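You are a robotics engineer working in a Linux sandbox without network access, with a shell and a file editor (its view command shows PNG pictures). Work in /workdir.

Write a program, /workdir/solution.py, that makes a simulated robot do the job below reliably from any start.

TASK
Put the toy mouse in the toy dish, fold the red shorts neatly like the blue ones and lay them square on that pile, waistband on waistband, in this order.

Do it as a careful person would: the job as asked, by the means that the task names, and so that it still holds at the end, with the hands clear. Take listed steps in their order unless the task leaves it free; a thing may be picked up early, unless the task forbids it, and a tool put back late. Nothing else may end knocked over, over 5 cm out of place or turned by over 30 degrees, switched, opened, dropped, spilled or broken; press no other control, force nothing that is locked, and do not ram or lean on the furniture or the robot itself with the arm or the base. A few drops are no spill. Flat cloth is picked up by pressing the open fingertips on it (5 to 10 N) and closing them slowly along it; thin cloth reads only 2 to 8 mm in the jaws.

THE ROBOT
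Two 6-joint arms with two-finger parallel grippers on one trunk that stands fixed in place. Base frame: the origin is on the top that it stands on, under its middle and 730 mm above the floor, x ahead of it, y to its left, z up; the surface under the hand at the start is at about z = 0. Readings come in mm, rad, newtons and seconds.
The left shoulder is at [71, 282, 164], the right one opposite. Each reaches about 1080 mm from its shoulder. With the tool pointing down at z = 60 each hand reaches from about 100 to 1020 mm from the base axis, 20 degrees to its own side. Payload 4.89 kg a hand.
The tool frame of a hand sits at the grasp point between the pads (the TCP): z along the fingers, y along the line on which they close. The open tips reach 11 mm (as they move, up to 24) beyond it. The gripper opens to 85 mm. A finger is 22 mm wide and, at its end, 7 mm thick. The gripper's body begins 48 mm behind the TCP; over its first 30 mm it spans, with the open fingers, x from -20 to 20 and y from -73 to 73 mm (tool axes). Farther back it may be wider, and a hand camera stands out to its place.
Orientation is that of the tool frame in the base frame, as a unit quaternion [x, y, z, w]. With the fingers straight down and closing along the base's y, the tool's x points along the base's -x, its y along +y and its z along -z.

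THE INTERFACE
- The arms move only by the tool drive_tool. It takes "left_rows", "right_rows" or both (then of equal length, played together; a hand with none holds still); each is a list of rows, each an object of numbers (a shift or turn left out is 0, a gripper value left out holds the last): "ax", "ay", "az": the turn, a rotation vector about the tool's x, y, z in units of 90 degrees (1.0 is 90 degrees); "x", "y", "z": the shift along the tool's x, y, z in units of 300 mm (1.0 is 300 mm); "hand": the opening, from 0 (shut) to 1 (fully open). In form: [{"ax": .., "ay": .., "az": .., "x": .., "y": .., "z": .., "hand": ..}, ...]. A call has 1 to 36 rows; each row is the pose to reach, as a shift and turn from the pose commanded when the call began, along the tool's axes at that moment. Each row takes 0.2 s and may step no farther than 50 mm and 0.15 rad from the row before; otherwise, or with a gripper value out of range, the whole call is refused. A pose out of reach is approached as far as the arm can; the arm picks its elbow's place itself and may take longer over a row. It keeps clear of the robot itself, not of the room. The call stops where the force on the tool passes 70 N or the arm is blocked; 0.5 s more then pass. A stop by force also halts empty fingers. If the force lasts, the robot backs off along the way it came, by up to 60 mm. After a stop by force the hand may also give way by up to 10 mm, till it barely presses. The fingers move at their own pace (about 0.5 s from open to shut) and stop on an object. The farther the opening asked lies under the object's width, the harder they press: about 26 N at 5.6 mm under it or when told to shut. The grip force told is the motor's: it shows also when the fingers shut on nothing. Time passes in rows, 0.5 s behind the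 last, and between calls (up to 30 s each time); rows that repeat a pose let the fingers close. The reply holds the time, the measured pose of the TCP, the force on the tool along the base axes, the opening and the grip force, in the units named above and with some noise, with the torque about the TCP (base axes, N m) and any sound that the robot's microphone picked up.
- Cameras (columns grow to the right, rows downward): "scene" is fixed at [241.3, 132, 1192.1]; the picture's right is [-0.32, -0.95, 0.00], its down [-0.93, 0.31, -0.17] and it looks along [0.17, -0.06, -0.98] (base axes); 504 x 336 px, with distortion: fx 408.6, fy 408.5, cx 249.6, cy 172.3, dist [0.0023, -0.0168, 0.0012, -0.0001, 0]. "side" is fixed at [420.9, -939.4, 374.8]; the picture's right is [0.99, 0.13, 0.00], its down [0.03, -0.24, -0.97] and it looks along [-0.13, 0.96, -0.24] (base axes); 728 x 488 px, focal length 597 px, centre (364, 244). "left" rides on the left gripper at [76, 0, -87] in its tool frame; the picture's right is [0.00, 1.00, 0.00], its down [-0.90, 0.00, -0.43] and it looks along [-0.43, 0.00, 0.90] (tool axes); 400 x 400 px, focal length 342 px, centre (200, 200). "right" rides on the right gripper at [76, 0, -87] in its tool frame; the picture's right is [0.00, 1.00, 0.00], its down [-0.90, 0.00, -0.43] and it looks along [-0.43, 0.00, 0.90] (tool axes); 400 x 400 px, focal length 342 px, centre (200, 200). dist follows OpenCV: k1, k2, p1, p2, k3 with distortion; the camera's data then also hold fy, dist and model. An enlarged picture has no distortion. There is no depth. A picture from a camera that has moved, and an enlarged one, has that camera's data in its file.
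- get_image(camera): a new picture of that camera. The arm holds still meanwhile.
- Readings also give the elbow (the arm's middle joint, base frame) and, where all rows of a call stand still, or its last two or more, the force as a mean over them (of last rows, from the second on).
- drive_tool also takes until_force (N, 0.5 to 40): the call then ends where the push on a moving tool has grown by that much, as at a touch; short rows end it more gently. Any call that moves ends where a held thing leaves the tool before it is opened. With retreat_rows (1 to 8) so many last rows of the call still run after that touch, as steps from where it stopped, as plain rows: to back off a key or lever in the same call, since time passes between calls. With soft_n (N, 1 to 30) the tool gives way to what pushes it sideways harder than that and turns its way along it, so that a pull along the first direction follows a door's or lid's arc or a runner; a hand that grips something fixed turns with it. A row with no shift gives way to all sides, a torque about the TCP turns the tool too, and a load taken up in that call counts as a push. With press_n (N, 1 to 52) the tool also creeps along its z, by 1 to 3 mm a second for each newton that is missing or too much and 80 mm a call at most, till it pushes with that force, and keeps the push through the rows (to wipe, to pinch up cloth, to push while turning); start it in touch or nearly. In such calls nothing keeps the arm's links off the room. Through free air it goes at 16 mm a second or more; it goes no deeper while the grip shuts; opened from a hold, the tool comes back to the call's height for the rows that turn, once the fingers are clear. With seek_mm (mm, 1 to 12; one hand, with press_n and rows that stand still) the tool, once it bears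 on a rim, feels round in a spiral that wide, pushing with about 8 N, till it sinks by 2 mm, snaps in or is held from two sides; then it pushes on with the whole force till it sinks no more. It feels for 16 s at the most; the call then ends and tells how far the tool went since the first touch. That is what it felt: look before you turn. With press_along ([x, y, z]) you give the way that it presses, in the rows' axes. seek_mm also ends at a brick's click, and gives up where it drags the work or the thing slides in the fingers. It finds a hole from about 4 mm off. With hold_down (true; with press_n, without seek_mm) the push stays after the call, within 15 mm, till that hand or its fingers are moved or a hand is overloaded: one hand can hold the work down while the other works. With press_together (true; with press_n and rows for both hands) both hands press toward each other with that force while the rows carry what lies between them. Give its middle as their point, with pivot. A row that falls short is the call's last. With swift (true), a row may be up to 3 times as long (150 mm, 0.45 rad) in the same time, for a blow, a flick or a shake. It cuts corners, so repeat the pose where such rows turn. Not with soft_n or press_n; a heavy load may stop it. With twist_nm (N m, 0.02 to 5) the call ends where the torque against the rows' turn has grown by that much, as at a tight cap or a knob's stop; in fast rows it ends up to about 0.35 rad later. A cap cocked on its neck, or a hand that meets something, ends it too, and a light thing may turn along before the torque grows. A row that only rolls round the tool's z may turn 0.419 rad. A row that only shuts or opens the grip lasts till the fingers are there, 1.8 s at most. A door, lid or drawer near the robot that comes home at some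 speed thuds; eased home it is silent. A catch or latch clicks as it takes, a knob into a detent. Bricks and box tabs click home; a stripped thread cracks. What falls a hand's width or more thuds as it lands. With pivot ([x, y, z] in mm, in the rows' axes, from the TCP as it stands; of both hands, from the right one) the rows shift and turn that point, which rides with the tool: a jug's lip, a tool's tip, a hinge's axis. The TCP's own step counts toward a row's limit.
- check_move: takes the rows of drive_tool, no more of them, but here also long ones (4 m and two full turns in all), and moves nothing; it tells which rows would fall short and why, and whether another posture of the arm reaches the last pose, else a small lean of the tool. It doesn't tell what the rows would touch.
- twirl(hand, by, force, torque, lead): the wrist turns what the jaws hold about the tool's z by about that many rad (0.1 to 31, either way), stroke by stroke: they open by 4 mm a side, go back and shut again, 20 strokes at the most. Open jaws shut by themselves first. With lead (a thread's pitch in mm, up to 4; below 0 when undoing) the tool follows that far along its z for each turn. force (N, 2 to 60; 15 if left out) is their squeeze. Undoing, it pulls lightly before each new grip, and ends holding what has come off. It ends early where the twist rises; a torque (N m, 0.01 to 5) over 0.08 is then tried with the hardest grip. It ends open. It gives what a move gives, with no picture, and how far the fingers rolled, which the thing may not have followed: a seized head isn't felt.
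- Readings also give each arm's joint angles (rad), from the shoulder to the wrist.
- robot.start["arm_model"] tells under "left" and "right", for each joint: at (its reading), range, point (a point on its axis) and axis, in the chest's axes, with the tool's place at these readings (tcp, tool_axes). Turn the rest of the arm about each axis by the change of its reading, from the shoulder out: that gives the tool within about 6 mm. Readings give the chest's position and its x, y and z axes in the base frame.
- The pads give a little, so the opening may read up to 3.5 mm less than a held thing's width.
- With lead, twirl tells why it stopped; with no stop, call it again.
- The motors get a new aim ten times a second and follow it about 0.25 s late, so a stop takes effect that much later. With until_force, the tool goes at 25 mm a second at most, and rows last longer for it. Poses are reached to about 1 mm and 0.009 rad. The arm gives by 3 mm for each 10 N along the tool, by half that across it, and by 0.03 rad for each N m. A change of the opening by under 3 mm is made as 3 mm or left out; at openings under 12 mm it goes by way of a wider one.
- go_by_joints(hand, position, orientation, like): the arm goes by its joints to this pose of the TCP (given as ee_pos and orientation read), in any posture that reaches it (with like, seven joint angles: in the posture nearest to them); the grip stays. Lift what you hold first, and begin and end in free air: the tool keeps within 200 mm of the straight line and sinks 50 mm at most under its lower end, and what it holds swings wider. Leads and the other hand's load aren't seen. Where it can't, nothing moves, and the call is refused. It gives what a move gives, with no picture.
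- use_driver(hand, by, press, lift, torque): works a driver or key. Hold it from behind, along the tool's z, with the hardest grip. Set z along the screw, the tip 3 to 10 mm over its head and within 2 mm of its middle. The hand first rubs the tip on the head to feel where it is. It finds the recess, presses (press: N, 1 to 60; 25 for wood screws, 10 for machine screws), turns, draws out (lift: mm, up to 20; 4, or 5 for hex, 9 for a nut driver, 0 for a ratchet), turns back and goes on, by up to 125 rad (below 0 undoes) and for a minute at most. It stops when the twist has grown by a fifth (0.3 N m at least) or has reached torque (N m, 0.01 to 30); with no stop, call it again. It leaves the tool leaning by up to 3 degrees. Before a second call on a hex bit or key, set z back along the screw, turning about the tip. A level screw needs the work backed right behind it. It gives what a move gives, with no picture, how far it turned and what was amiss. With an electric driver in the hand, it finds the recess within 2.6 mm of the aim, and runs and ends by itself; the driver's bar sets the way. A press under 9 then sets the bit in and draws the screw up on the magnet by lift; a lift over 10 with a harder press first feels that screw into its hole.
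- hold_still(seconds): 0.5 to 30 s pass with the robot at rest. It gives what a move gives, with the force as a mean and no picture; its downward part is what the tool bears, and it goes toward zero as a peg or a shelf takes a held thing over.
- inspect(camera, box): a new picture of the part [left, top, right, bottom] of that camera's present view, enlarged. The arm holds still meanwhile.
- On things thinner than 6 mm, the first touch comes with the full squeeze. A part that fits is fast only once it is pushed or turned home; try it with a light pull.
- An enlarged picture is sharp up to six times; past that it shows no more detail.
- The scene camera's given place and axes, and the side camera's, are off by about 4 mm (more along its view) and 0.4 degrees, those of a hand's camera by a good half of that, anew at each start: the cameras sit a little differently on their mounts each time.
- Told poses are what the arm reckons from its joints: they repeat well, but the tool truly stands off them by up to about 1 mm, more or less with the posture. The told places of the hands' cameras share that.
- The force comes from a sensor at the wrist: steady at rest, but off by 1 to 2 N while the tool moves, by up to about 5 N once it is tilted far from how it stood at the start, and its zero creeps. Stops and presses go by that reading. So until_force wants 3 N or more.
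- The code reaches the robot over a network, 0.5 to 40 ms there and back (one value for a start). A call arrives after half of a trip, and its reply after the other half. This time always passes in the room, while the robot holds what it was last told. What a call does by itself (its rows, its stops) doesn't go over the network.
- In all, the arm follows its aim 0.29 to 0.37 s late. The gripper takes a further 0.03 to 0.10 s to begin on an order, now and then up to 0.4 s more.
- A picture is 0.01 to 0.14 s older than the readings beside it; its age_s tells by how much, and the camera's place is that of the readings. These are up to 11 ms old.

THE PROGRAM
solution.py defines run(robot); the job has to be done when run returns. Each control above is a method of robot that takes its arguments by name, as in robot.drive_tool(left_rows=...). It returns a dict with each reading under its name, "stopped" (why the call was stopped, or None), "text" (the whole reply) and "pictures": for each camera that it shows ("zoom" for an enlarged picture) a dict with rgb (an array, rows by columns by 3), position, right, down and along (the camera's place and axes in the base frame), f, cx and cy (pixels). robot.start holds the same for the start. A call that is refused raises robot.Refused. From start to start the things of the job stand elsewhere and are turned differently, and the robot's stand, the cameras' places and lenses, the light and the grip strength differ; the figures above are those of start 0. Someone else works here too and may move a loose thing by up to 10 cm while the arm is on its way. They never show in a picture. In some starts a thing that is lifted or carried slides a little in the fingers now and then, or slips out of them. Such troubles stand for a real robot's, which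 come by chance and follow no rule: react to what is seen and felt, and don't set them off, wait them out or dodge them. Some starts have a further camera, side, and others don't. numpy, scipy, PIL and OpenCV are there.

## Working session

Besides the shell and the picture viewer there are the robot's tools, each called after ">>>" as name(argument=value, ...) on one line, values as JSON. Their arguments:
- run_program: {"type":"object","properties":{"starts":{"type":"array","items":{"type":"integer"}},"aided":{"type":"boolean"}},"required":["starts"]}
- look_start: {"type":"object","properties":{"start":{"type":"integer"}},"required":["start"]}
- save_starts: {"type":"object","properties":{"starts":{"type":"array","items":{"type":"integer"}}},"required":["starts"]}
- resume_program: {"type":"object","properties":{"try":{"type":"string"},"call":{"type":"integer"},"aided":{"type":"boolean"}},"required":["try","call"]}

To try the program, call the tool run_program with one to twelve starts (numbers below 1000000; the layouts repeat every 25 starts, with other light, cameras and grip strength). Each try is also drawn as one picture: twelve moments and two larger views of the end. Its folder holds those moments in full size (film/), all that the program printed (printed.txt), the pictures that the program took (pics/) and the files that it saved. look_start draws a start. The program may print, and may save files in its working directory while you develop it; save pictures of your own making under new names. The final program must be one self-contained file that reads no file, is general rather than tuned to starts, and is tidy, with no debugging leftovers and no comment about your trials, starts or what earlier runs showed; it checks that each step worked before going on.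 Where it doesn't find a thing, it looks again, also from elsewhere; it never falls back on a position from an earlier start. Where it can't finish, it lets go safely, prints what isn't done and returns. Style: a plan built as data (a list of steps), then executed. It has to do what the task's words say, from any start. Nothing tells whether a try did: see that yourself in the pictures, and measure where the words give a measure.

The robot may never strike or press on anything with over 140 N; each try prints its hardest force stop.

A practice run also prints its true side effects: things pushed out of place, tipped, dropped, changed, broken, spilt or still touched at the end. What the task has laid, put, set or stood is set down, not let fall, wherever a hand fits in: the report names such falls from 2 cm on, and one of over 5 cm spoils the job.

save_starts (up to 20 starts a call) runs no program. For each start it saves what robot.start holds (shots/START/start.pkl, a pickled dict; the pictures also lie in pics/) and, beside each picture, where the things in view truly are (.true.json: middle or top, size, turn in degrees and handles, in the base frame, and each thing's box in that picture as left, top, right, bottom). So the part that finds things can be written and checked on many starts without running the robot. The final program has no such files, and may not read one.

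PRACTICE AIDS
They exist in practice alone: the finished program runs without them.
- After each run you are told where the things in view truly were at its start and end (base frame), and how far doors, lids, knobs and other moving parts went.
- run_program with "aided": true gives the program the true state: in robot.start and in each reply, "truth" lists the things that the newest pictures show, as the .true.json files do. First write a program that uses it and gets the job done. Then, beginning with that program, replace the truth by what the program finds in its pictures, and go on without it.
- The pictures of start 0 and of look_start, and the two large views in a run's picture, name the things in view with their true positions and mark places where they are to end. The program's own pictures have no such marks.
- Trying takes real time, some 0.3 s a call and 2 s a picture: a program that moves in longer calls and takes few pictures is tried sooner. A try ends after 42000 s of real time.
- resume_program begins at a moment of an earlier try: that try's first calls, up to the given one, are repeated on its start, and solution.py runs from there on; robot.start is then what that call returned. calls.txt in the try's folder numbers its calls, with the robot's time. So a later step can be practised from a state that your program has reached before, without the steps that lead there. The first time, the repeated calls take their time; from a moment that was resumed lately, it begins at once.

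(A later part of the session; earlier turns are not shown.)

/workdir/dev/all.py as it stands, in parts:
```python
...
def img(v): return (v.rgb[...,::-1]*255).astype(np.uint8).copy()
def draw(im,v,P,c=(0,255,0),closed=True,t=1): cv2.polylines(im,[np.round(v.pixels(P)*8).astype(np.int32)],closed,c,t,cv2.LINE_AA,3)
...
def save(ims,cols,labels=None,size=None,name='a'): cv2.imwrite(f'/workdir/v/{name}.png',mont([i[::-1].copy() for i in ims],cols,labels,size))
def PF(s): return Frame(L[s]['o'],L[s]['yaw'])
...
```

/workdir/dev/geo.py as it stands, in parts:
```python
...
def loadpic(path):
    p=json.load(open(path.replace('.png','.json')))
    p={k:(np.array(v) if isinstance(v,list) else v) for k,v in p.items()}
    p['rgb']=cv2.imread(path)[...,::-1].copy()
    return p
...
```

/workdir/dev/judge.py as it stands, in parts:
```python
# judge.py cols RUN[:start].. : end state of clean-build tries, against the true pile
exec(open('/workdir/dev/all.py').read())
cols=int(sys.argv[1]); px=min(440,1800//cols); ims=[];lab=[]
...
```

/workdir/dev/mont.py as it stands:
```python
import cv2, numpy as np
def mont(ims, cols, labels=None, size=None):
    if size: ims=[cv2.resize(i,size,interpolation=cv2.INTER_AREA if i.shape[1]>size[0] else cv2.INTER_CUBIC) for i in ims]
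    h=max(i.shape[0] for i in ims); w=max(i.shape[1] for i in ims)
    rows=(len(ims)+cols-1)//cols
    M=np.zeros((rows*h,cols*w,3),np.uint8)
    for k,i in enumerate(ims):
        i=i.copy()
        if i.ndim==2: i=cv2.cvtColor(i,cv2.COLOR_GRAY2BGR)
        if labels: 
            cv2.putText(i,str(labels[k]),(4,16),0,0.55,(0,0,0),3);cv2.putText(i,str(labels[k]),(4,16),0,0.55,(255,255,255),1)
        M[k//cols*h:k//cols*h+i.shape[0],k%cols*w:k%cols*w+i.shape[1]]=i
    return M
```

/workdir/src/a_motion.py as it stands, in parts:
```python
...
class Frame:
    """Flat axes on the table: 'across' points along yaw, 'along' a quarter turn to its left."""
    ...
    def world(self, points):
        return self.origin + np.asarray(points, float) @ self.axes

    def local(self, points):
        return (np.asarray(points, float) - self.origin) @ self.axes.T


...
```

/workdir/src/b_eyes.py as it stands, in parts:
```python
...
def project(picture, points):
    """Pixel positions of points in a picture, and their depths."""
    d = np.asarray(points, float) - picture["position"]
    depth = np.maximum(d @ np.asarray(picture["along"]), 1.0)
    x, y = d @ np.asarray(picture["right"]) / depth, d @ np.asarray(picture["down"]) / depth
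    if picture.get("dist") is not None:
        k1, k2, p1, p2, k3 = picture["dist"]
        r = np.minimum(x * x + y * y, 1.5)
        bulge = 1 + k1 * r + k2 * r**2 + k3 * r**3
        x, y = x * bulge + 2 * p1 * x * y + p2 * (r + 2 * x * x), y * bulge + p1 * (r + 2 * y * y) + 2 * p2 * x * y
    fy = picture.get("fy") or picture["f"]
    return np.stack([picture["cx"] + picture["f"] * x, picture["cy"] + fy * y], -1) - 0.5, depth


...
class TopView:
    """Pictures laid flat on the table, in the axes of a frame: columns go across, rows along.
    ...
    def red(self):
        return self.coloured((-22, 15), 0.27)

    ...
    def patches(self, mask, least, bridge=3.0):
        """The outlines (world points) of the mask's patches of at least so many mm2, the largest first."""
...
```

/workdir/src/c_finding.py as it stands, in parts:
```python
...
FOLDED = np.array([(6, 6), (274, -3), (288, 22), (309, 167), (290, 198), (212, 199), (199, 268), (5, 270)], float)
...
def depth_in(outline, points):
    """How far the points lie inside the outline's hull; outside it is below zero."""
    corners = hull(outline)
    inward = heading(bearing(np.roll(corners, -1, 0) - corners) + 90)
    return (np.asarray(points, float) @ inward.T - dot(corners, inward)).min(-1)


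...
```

View /workdir/v/a.png

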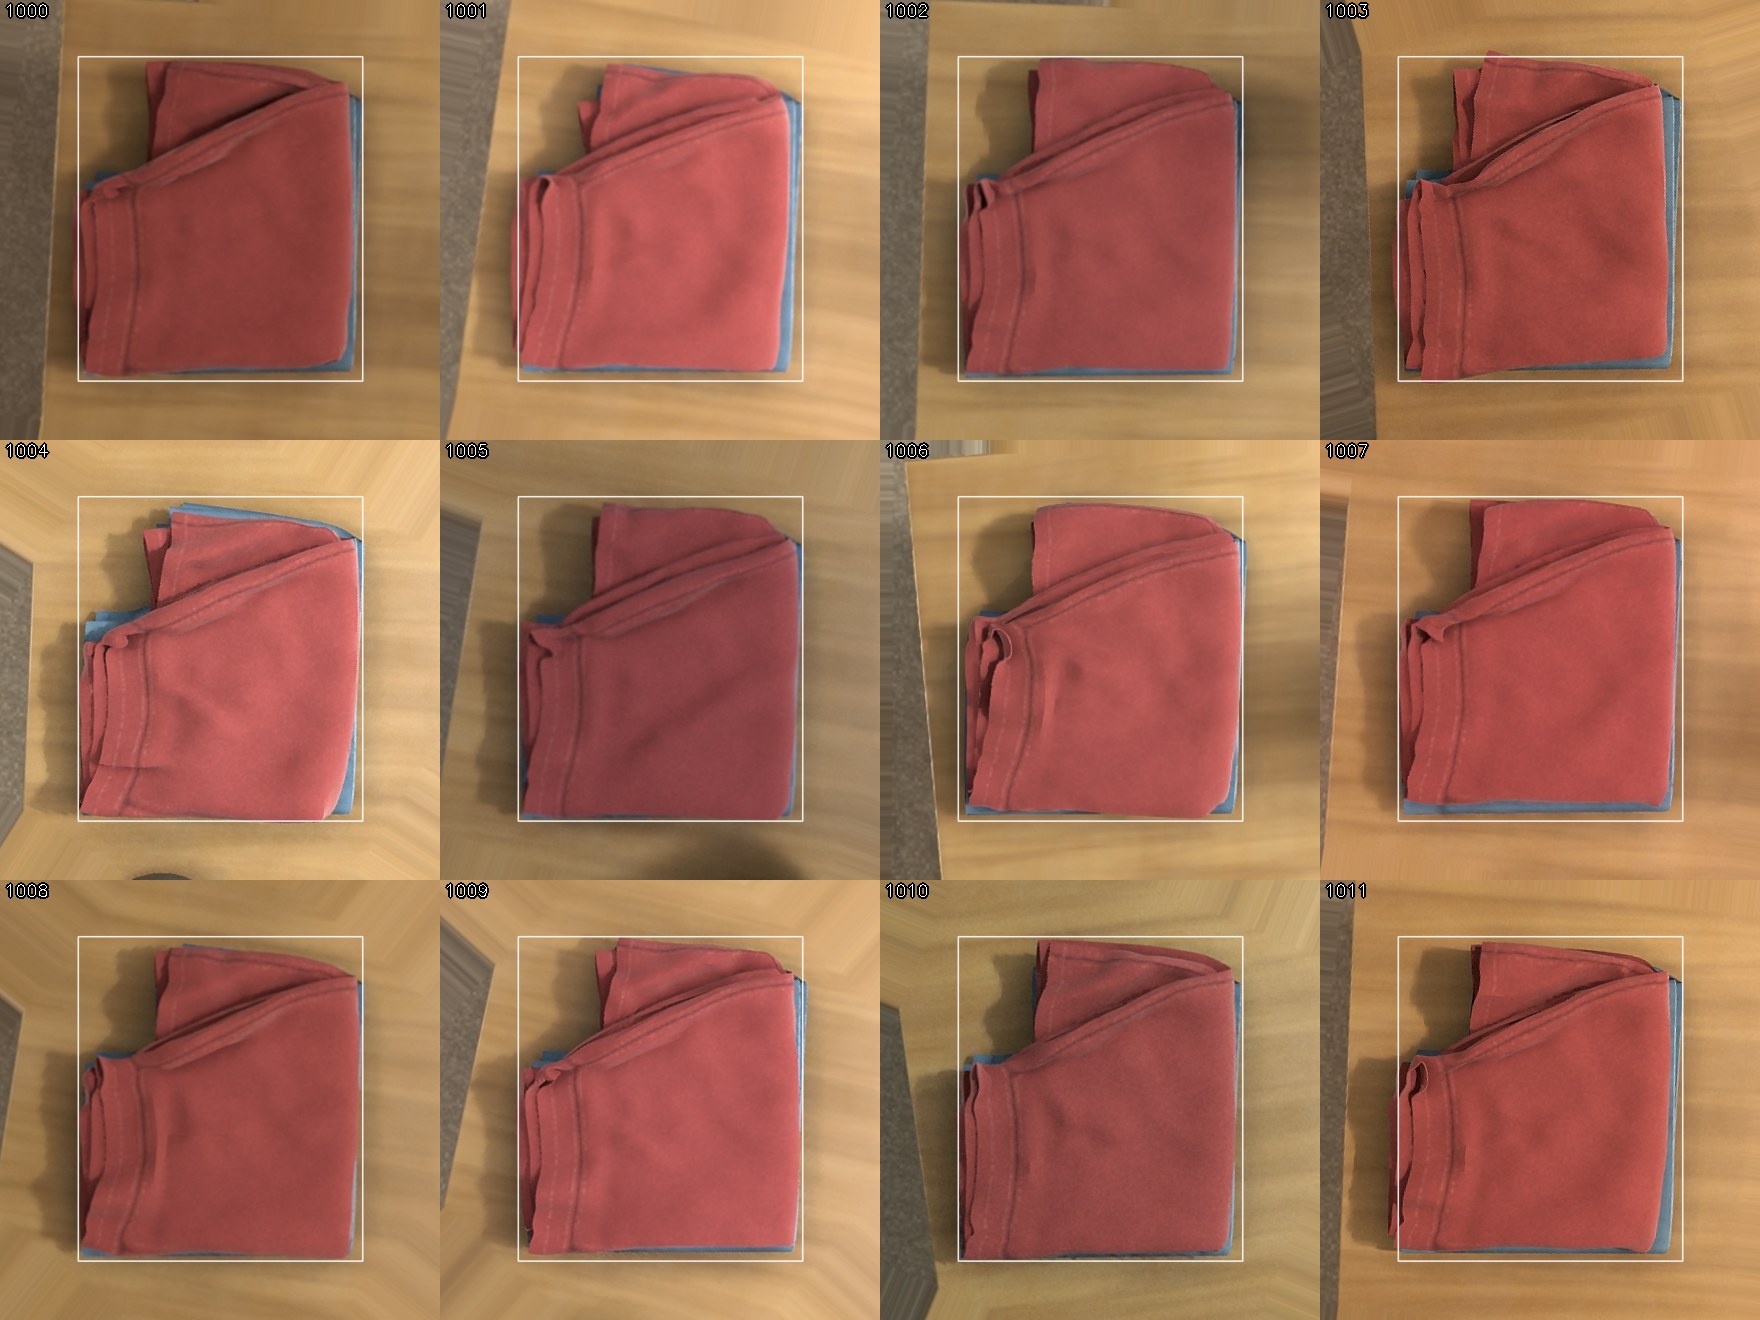

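View /workdir/runs/071_start1011/film.png

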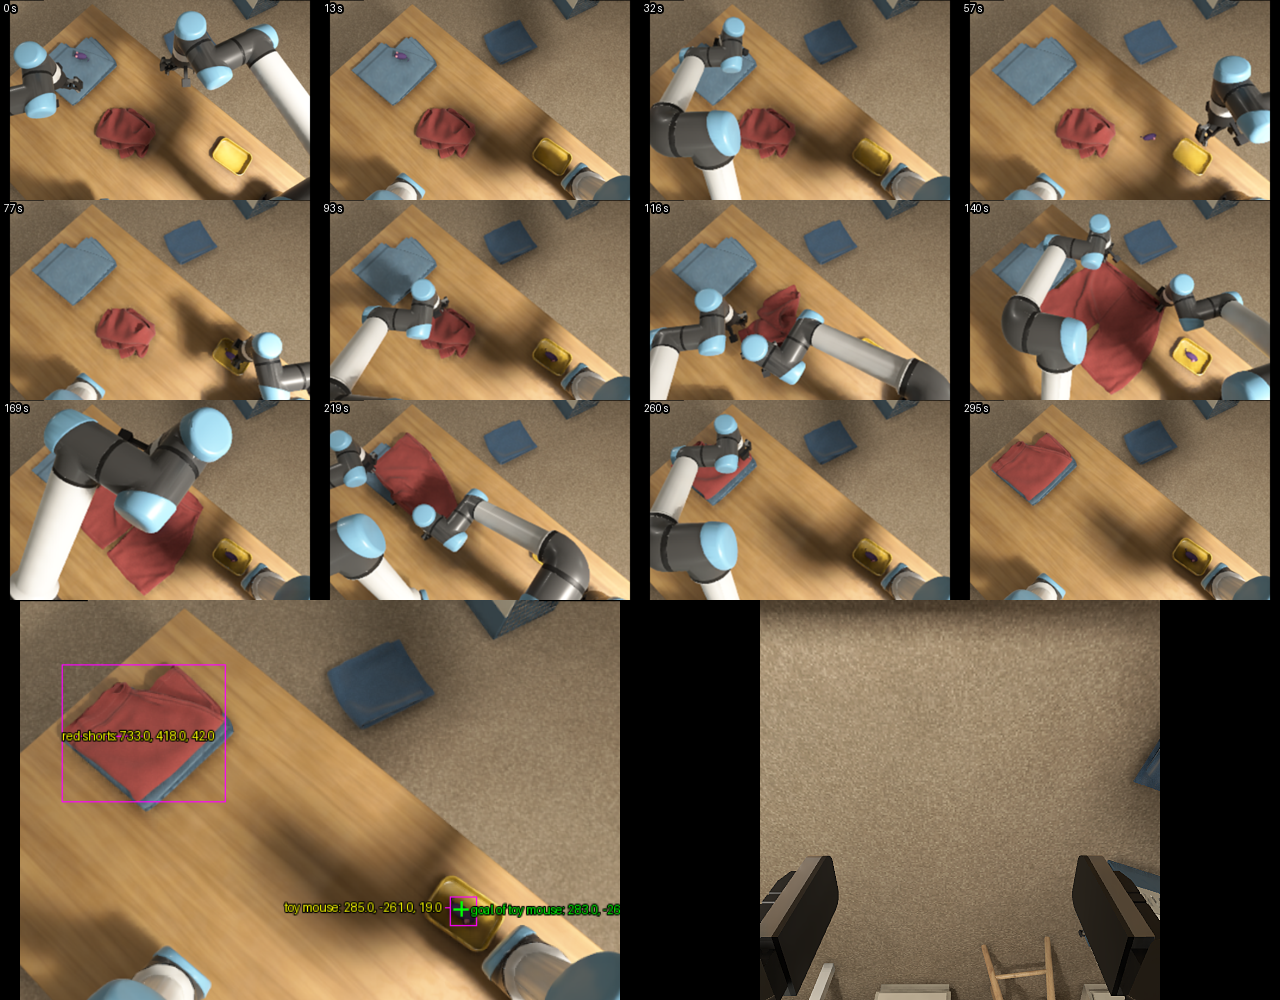

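View /workdir/runs/071_start1004/film.png

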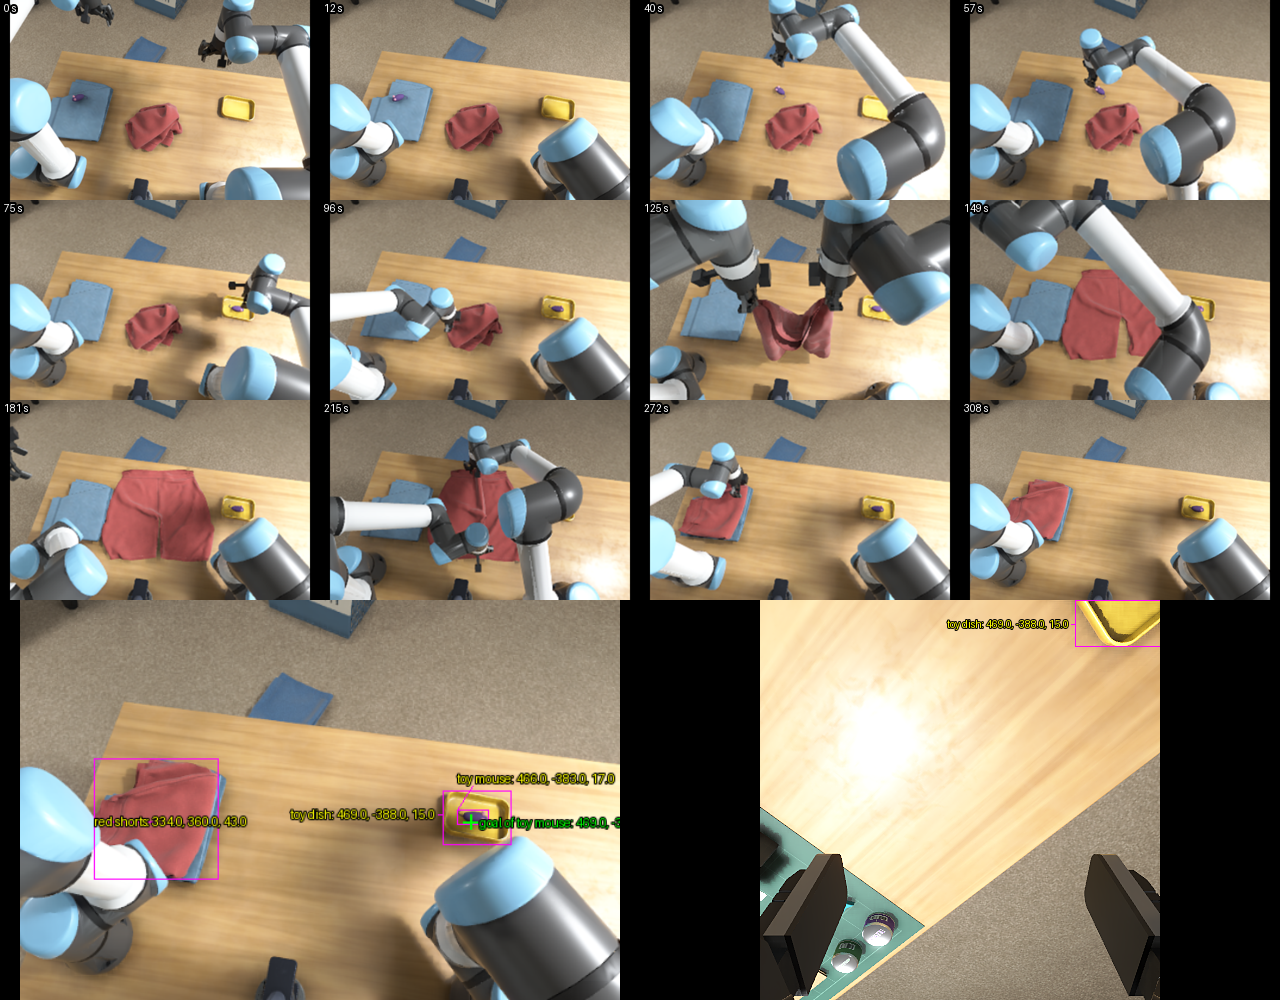

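>>> run_program(starts=[1012,1013,1014,1015,1016,1017,1018,1019,1020,1021,1022,1023])

```text
start 1012: the program ran to its end; ended at 289 s after 170 calls; force stops 0; side effects: none; picture: runs/072_start1012/film.png
truly, at the start (base frame, mm): toy mouse middle [760.0, 404.0, 45.0], turned 79.0 degrees; toy dish top [253.0, -184.0, 4.0], turned 52.0 degrees; red shorts middle [456.0, 170.0, 34.0], its own corners (two of the hem, then the upper outer ends) [[481.0, 130.0, 1.0], [566.0, 229.0, 1.0], [490.0, 301.0, 5.0], [368.0, 214.0, 2.0]], the middle of its top edge [494.0, 238.0, 1.0], 18% lying open; toy dish middle [253.0, -184.0, 15.0], turned 52.0 degrees; folded blue shorts middle [731.0, 434.0, 24.0], turned -45.0 degrees; folded blue shorts middle [728.0, 410.0, 8.0], turned -47.0 degrees
truly, at the end (base frame, mm): toy mouse middle [251.0, -185.0, 17.0], turned -129.0 degrees; toy dish top [253.0, -184.0, 4.0], turned 52.0 degrees; red shorts middle [700.0, 439.0, 42.0], its own corners (two of the hem, then the upper outer ends) [[854.0, 414.0, 47.0], [854.0, 368.0, 46.0], [848.0, 508.0, 35.0], [806.0, 490.0, 44.0]], the middle of its top edge [726.0, 619.0, 49.0], 30% lying open

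start 1013: the program ran to its end; ended at 256 s after 155 calls; force stops 0; side effects: none; picture: runs/072_start1013/film.png
truly, at the start (base frame, mm): toy mouse middle [733.0, 312.0, 45.0], turned 75.0 degrees; toy dish top [205.0, -232.0, 4.0], turned 19.0 degrees; red shorts middle [334.0, 111.0, 34.0], its own corners (two of the hem, then the upper outer ends) [[369.0, 80.0, 1.0], [424.0, 198.0, 1.0], [332.0, 247.0, 5.0], [238.0, 131.0, 2.0]], the middle of its top edge [353.0, 187.0, 1.0], 18% lying open; folded blue shorts middle [707.0, 344.0, 24.0], turned -49.0 degrees; folded blue shorts middle [697.0, 324.0, 8.0], turned -52.0 degrees
truly, at the end (base frame, mm): toy mouse middle [206.0, -231.0, 17.0], turned -161.0 degrees; toy dish top [205.0, -232.0, 4.0], turned 19.0 degrees; red shorts middle [687.0, 350.0, 42.0], its own corners (two of the hem, then the upper outer ends) [[841.0, 291.0, 34.0], [841.0, 270.0, 40.0], [821.0, 407.0, 34.0], [778.0, 402.0, 52.0]], the middle of its top edge [702.0, 535.0, 45.0], 29% lying open

start 1014: the program ran to its end; ended at 270 s after 156 calls; force stops 0; side effects: none; picture: runs/072_start1014/film.png
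truly, at the start (base frame, mm): toy mouse middle [694.0, 326.0, 45.0], turned 70.0 degrees; toy dish top [276.0, -254.0, 4.0], turned 19.0 degrees; red shorts middle [323.0, 151.0, 34.0], its own corners (two of the hem, then the upper outer ends) [[355.0, 118.0, 1.0], [418.0, 231.0, 1.0], [331.0, 287.0, 5.0], [228.0, 178.0, 2.0]], the middle of its top edge [347.0, 225.0, 1.0], 18% lying open; folded blue shorts middle [670.0, 360.0, 24.0], turned -54.0 degrees; folded blue shorts middle [659.0, 347.0, 8.0], turned -57.0 degrees; toy dish middle [276.0, -254.0, 15.0], turned 19.0 degrees
truly, at the end (base frame, mm): toy mouse middle [277.0, -254.0, 17.0], turned -161.0 degrees; toy dish top [276.0, -254.0, 4.0], turned 19.0 degrees; red shorts middle [652.0, 364.0, 42.0], its own corners (two of the hem, then the upper outer ends) [[805.0, 288.0, 34.0], [805.0, 278.0, 40.0], [784.0, 401.0, 33.0], [763.0, 405.0, 53.0]], the middle of its top edge [690.0, 541.0, 43.0], 29% lying open

start 1015: the program ran to its end; ended at 512 s after 302 calls; force stops 0; side effects: none; picture: runs/072_start1015/film.png
truly, at the start (base frame, mm): toy mouse middle [671.0, 369.0, 45.0], turned 82.0 degrees; toy dish top [270.0, -237.0, 4.0], turned 22.0 degrees; red shorts middle [315.0, 138.0, 34.0], its own corners (two of the hem, then the upper outer ends) [[344.0, 101.0, 1.0], [418.0, 207.0, 1.0], [337.0, 272.0, 5.0], [224.0, 174.0, 2.0]], the middle of its top edge [347.0, 209.0, 1.0], 18% lying open; folded blue shorts middle [641.0, 397.0, 24.0], turned -42.0 degrees; folded blue shorts middle [638.0, 375.0, 8.0], turned -44.0 degrees
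truly, at the end (base frame, mm): toy mouse middle [273.0, -234.0, 17.0], turned -158.0 degrees; toy dish top [270.0, -237.0, 4.0], turned 22.0 degrees; red shorts middle [631.0, 389.0, 42.0], its own corners (two of the hem, then the upper outer ends) [[803.0, 357.0, 42.0], [801.0, 336.0, 45.0], [753.0, 470.0, 34.0], [718.0, 442.0, 51.0]], the middle of its top edge [613.0, 569.0, 44.0], 29% lying open
Could not lay the shorts leg on leg in line with the pile: a layer was left out of the pinch.
Could not spread the shorts by their waistband: the left hand has no hold of the shorts.

start 1016: the program ran to its end; ended at 257 s after 155 calls; force stops 0; side effects: none; picture: runs/072_start1016/film.png
truly, at the start (base frame, mm): toy mouse middle [631.0, 322.0, 45.0], turned 87.0 degrees; toy dish top [251.0, -274.0, 4.0], turned 11.0 degrees; red shorts middle [253.0, 138.0, 34.0], its own corners (two of the hem, then the upper outer ends) [[282.0, 101.0, 1.0], [357.0, 207.0, 1.0], [276.0, 273.0, 5.0], [162.0, 175.0, 2.0]], the middle of its top edge [286.0, 210.0, 1.0], 18% lying open; folded blue shorts middle [598.0, 348.0, 24.0], turned -37.0 degrees; folded blue shorts middle [595.0, 329.0, 8.0], turned -40.0 degrees
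truly, at the end (base frame, mm): toy mouse middle [249.0, -275.0, 17.0], turned -169.0 degrees; toy dish top [251.0, -274.0, 4.0], turned 11.0 degrees; red shorts middle [581.0, 347.0, 42.0], its own corners (two of the hem, then the upper outer ends) [[747.0, 331.0, 35.0], [752.0, 302.0, 39.0], [699.0, 439.0, 34.0], [664.0, 409.0, 49.0]], the middle of its top edge [559.0, 530.0, 47.0], 30% lying open

start 1017: the program ran to its end; ended at 274 s after 159 calls; force stops 0; side effects: none; picture: runs/072_start1017/film.png
truly, at the start (base frame, mm): toy mouse middle [748.0, 448.0, 45.0], turned 85.0 degrees; toy dish top [235.0, -236.0, 4.0], turned 53.0 degrees; red shorts middle [422.0, 197.0, 34.0], its own corners (two of the hem, then the upper outer ends) [[455.0, 163.0, 1.0], [518.0, 277.0, 1.0], [430.0, 333.0, 5.0], [328.0, 223.0, 2.0]], the middle of its top edge [447.0, 271.0, 1.0], 18% lying open; folded blue shorts middle [716.0, 475.0, 24.0], turned -38.0 degrees; folded blue shorts middle [712.0, 455.0, 8.0], turned -41.0 degrees
truly, at the end (base frame, mm): toy mouse middle [229.0, -237.0, 17.0], turned 52.0 degrees; toy dish top [235.0, -236.0, 4.0], turned 53.0 degrees; red shorts middle [703.0, 475.0, 42.0], its own corners (two of the hem, then the upper outer ends) [[873.0, 444.0, 35.0], [861.0, 418.0, 48.0], [821.0, 568.0, 30.0], [793.0, 531.0, 48.0]], the middle of its top edge [691.0, 659.0, 46.0], 30% lying open

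start 1018: the program ran to its end; ended at 280 s after 170 calls; force stops 0; side effects: none; picture: runs/072_start1018/film.png
truly, at the start (base frame, mm): toy mouse middle [421.0, 370.0, 45.0], turned 137.0 degrees; toy dish top [570.0, -410.0, 4.0], turned 78.0 degrees; red shorts middle [310.0, -9.0, 34.0], its own corners (two of the hem, then the upper outer ends) [[355.0, -22.0, 1.0], [353.0, 108.0, 1.0], [249.0, 113.0, 5.0], [215.0, -33.0, 2.0]], the middle of its top edge [294.0, 67.0, 1.0], 18% lying open; toy dish middle [570.0, -410.0, 15.0], turned 78.0 degrees; folded blue shorts middle [381.0, 361.0, 24.0], turned 13.0 degrees; folded blue shorts middle [389.0, 347.0, 8.0], turned 10.0 degrees
truly, at the end (base frame, mm): toy mouse middle [566.0, -406.0, 17.0], turned -102.0 degrees; toy dish top [570.0, -410.0, 4.0], turned 78.0 degrees; red shorts middle [364.0, 347.0, 42.0], its own corners (two of the hem, then the upper outer ends) [[490.0, 457.0, 38.0], [517.0, 436.0, 37.0], [371.0, 500.0, 34.0], [370.0, 453.0, 48.0]], the middle of its top edge [232.0, 455.0, 49.0], 30% lying open

start 1019: the program ran to its end; ended at 254 s after 158 calls; force stops 0; side effects: none; picture: runs/072_start1019/film.png
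truly, at the start (base frame, mm): toy mouse middle [594.0, 383.0, 45.0], turned 130.0 degrees; toy dish top [566.0, -476.0, 4.0], turned 53.0 degrees; red shorts middle [393.0, -12.0, 34.0], its own corners (two of the hem, then the upper outer ends) [[439.0, -16.0, 1.0], [414.0, 111.0, 1.0], [311.0, 97.0, 5.0], [304.0, -53.0, 2.0]], the middle of its top edge [363.0, 60.0, 1.0], 18% lying open; folded blue shorts middle [554.0, 379.0, 24.0], turned 6.0 degrees; folded blue shorts middle [565.0, 363.0, 8.0], turned 4.0 degrees; toy dish middle [566.0, -476.0, 15.0], turned 53.0 degrees
truly, at the end (base frame, mm): toy mouse middle [569.0, -476.0, 17.0], turned 114.0 degrees; toy dish top [566.0, -476.0, 4.0], turned 53.0 degrees; red shorts middle [539.0, 363.0, 42.0], its own corners (two of the hem, then the upper outer ends) [[655.0, 465.0, 43.0], [707.0, 438.0, 32.0], [575.0, 520.0, 40.0], [562.0, 472.0, 48.0]], the middle of its top edge [396.0, 487.0, 51.0], 31% lying open; toy dish middle [566.0, -476.0, 15.0], turned 53.0 degrees

start 1020: the program ran to its end; ended at 278 s after 167 calls; force stops 0; side effects: none; picture: runs/072_start1020/film.png
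truly, at the start (base frame, mm): toy mouse middle [717.0, 453.0, 45.0], turned 76.0 degrees; toy dish top [296.0, -122.0, 4.0], turned 25.0 degrees; red shorts middle [371.0, 241.0, 34.0], its own corners (two of the hem, then the upper outer ends) [[391.0, 199.0, 1.0], [487.0, 288.0, 1.0], [420.0, 368.0, 5.0], [289.0, 295.0, 2.0]], the middle of its top edge [417.0, 304.0, 1.0], 18% lying open; toy dish middle [296.0, -122.0, 15.0], turned 25.0 degrees; folded blue shorts middle [690.0, 484.0, 24.0], turned -48.0 degrees; folded blue shorts middle [682.0, 463.0, 8.0], turned -50.0 degrees
truly, at the end (base frame, mm): toy mouse middle [290.0, -122.0, 17.0], turned 24.0 degrees; toy dish top [296.0, -122.0, 4.0], turned 25.0 degrees; red shorts middle [664.0, 481.0, 43.0], its own corners (two of the hem, then the upper outer ends) [[827.0, 425.0, 35.0], [827.0, 399.0, 44.0], [791.0, 548.0, 34.0], [770.0, 522.0, 60.0]], the middle of its top edge [684.0, 655.0, 43.0], 29% lying open

start 1021: the program ran to its end; ended at 405 s after 242 calls; force stops 0; side effects: none; picture: runs/072_start1021/film.png
truly, at the start (base frame, mm): toy mouse middle [503.0, 955.0, 45.0], turned 127.0 degrees; toy dish top [512.0, 166.0, 4.0], turned 119.0 degrees; red shorts middle [368.0, 549.0, 34.0], its own corners (two of the hem, then the upper outer ends) [[414.0, 542.0, 1.0], [395.0, 670.0, 1.0], [292.0, 661.0, 5.0], [276.0, 512.0, 2.0]], the middle of its top edge [342.0, 623.0, 1.0], 18% lying open; folded blue shorts middle [462.0, 954.0, 24.0], turned 3.0 degrees; toy dish middle [512.0, 166.0, 15.0], turned 119.0 degrees; folded blue shorts middle [475.0, 936.0, 8.0], turned 0.0 degrees
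truly, at the end (base frame, mm): toy mouse middle [506.0, 166.0, 17.0], turned -61.0 degrees; toy dish top [512.0, 166.0, 4.0], turned 119.0 degrees; red shorts middle [442.0, 934.0, 43.0], its own corners (two of the hem, then the upper outer ends) [[526.0, 1004.0, 34.0], [609.0, 1001.0, 43.0], [472.0, 1091.0, 35.0], [447.0, 1048.0, 53.0]], the middle of its top edge [308.0, 1065.0, 46.0], 30% lying open; label feeder middle [384.0, -510.0, 40.0], turned 90.0 degrees; treat box middle [552.0, -555.0, 18.0], turned 93.0 degrees; toy fish middle [553.0, -465.0, 13.0], turned 175.0 degrees; catnip tin middle [655.0, -555.0, 20.0], turned 90.0 degrees

start 1022: the program ran to its end; ended at 267 s after 163 calls; force stops 0; side effects: none; picture: runs/072_start1022/film.png
truly, at the start (base frame, mm): toy mouse middle [512.0, 327.0, 45.0], turned 127.0 degrees; toy dish top [552.0, -492.0, 4.0], turned 78.0 degrees; red shorts middle [355.0, -82.0, 34.0], its own corners (two of the hem, then the upper outer ends) [[402.0, -78.0, 1.0], [354.0, 43.0, 1.0], [255.0, 11.0, 5.0], [275.0, -138.0, 2.0]], the middle of its top edge [313.0, -16.0, 1.0], 18% lying open; folded blue shorts middle [471.0, 325.0, 24.0], turned 3.0 degrees; folded blue shorts middle [484.0, 307.0, 8.0], turned 1.0 degrees; toy dish middle [552.0, -492.0, 15.0], turned 78.0 degrees
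truly, at the end (base frame, mm): toy mouse middle [553.0, -484.0, 17.0], turned -101.0 degrees; toy dish top [552.0, -492.0, 4.0], turned 78.0 degrees; red shorts middle [458.0, 310.0, 42.0], its own corners (two of the hem, then the upper outer ends) [[593.0, 392.0, 34.0], [617.0, 380.0, 41.0], [505.0, 461.0, 40.0], [468.0, 415.0, 50.0]], the middle of its top edge [314.0, 437.0, 42.0], 29% lying open; toy dish middle [552.0, -492.0, 15.0], turned 78.0 degrees

start 1023: the program ran to its end; ended at 475 s after 287 calls; force stops 0; side effects: none; picture: runs/072_start1023/film.png
truly, at the start (base frame, mm): toy mouse middle [574.0, 375.0, 45.0], turned 138.0 degrees; toy dish top [678.0, -359.0, 4.0], turned 72.0 degrees; red shorts middle [337.0, -13.0, 34.0], its own corners (two of the hem, then the upper outer ends) [[383.0, -21.0, 1.0], [365.0, 108.0, 1.0], [261.0, 100.0, 5.0], [245.0, -49.0, 2.0]], the middle of its top edge [311.0, 61.0, 1.0], 18% lying open; folded blue shorts middle [534.0, 366.0, 24.0], turned 15.0 degrees; folded blue shorts middle [542.0, 350.0, 8.0], turned 12.0 degrees; toy dish middle [678.0, -359.0, 15.0], turned 72.0 degrees
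truly, at the end (base frame, mm): toy mouse middle [674.0, -355.0, 17.0], turned 87.0 degrees; toy dish top [678.0, -359.0, 4.0], turned 72.0 degrees; red shorts middle [533.0, 337.0, 42.0], its own corners (two of the hem, then the upper outer ends) [[669.0, 452.0, 46.0], [650.0, 434.0, 48.0], [530.0, 483.0, 33.0], [567.0, 458.0, 45.0]], the middle of its top edge [408.0, 463.0, 46.0], 30% lying open
```

```bash
cd /workdir && python3 dev/judge.py 4 72
```

```text
72 1012 r -14..291 w -4..274 size 305 x 278 band r 1..186 turn -0.8 crease 0.02
72 1013 r 2..309 w 3..277 size 307 x 274 band r 3..191 turn 0.6 crease 0.00
72 1014 r 8..312 w 3..269 size 304 x 266 band r 9..197 turn 0.8 crease 0.01
72 1015 r 13..326 w 6..274 size 313 x 268 band r 13..202 turn 5.4 crease 0.01
72 1016 r 4..314 w 6..278 size 310 x 272 band r 4..196 turn 2.9 crease 0.00
72 1017 r 10..314 w 8..282 size 304 x 274 band r 11..200 turn 0.7 crease 0.00
72 1018 r 3..312 w 9..286 size 309 x 277 band r 7..184 turn 0.3 crease 0.00
72 1019 r -0..320 w -3..275 size 320 x 278 band r 3..194 turn 1.2 crease 0.00
72 1020 r 4..312 w -7..262 size 308 x 269 band r 4..201 turn 1.9 crease 0.01
72 1021 r -1..309 w -4..271 size 310 x 275 band r -1..187 turn 1.5 crease 0.00
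72 1022 r 6..314 w -0..271 size 308 x 271 band r 6..197 turn 0.6 crease 0.05
72 1023 r 10..319 w -18..268 size 309 x 286 band r 28..219 turn -2.1 crease 0.00
```

View /workdir/v/a.png

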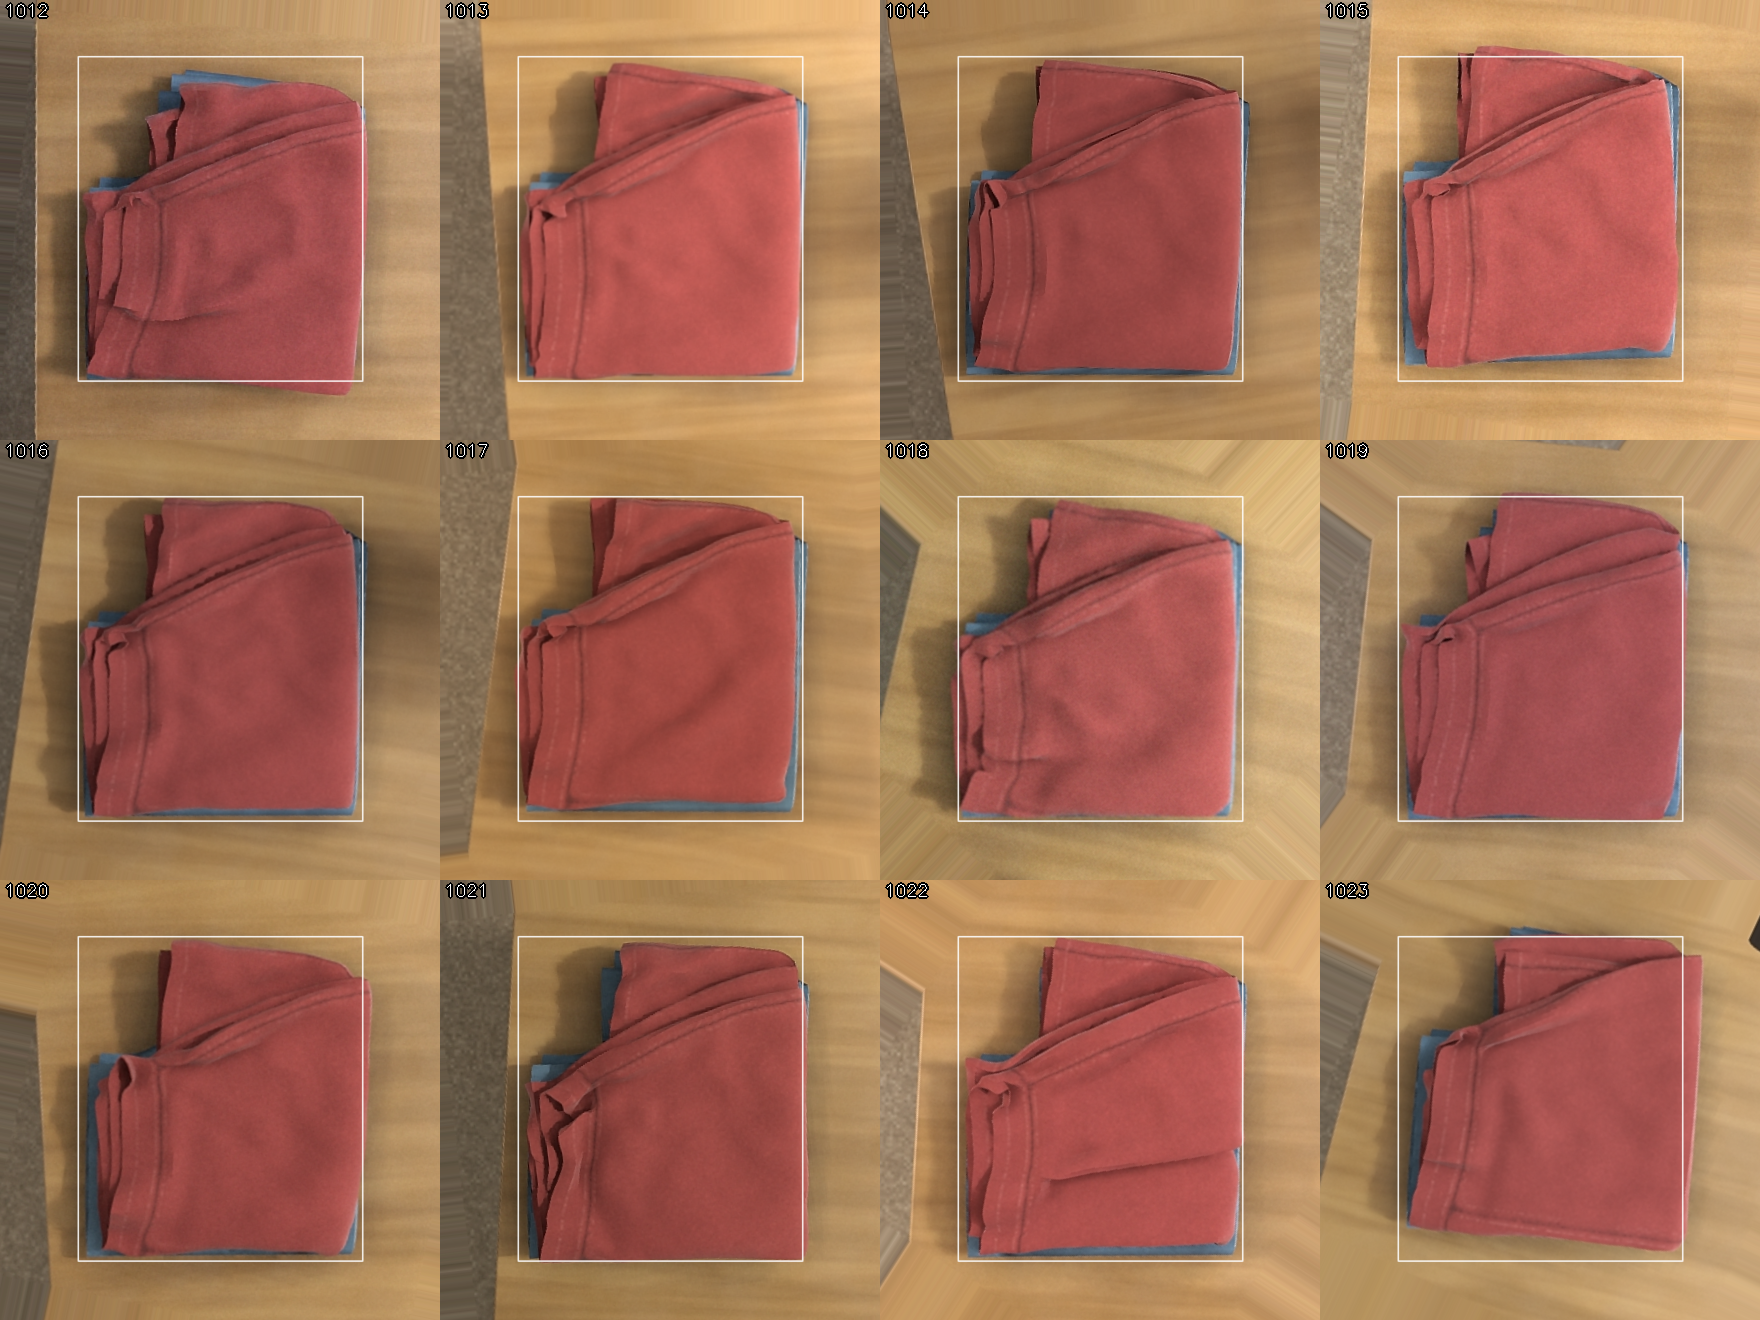

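```bash
cd /workdir && cat > dev/seq.py <<'EOF'
# seq.py cols RUN:start.. : high looks of clean-build tries, in the true pile frame
exec(open('/workdir/dev/all.py').read())
cols=int(sys.argv[1]); px=min(440,1800//cols); ims=[];lab=[]
num=lambda n:int(n.split('/')[-1].split('_')[0])
for a in sys.argv[2:]:
    run,s=map(int,a.split(':')[:2]); f='/workdir/runs/%03d_start%d'%(run,s); pile=PF(s%25)
    lo,hi=map(int,a.split(':')[2].split('-')) if a.count(':')>1 else (45,9999)
    for z in sorted(glob.glob(f+'/pics/*.png'),key=num):
        if not lo<=num(z)<=hi or 'scene' in z or 'side' in z or 'zoom' in z: continue
        p=loadpic(z); p['hidden']=np.zeros(p['rgb'].shape[:2],np.uint8)
        if p['position'][2]<(600 if not os.environ.get('ALL') else 480): continue
        v=TopView([p],Frame(pile.world((150,-350)),0),1000,10.0,4); o=v.patches(v.red(),5000)
        if not len(o): continue
        o=pile.local(o[0]); c=(o.min(0)+o.max(0))/2; half=np.ptp(o,axis=0).max()/2+40
        v=TopView([p],Frame(pile.world(c),pile.yaw-90),half,lambda g:6+32*np.clip(1+depth_in(pile.world(FOLDED),g)/40,0,1),2*half/px); im=img(v); im[~v.seen]//=2
        draw(im,v,pile.world([(0,0),(317,0),(317,278),(0,278)]),(255,255,255)); ims.append(im); lab.append('%d:%d'%(s,num(z)))
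save(ims,cols,lab,(px,px))
EOF
python3 dev/seq.py 5 72:1023 72:1022
```

```text
(no output)
```

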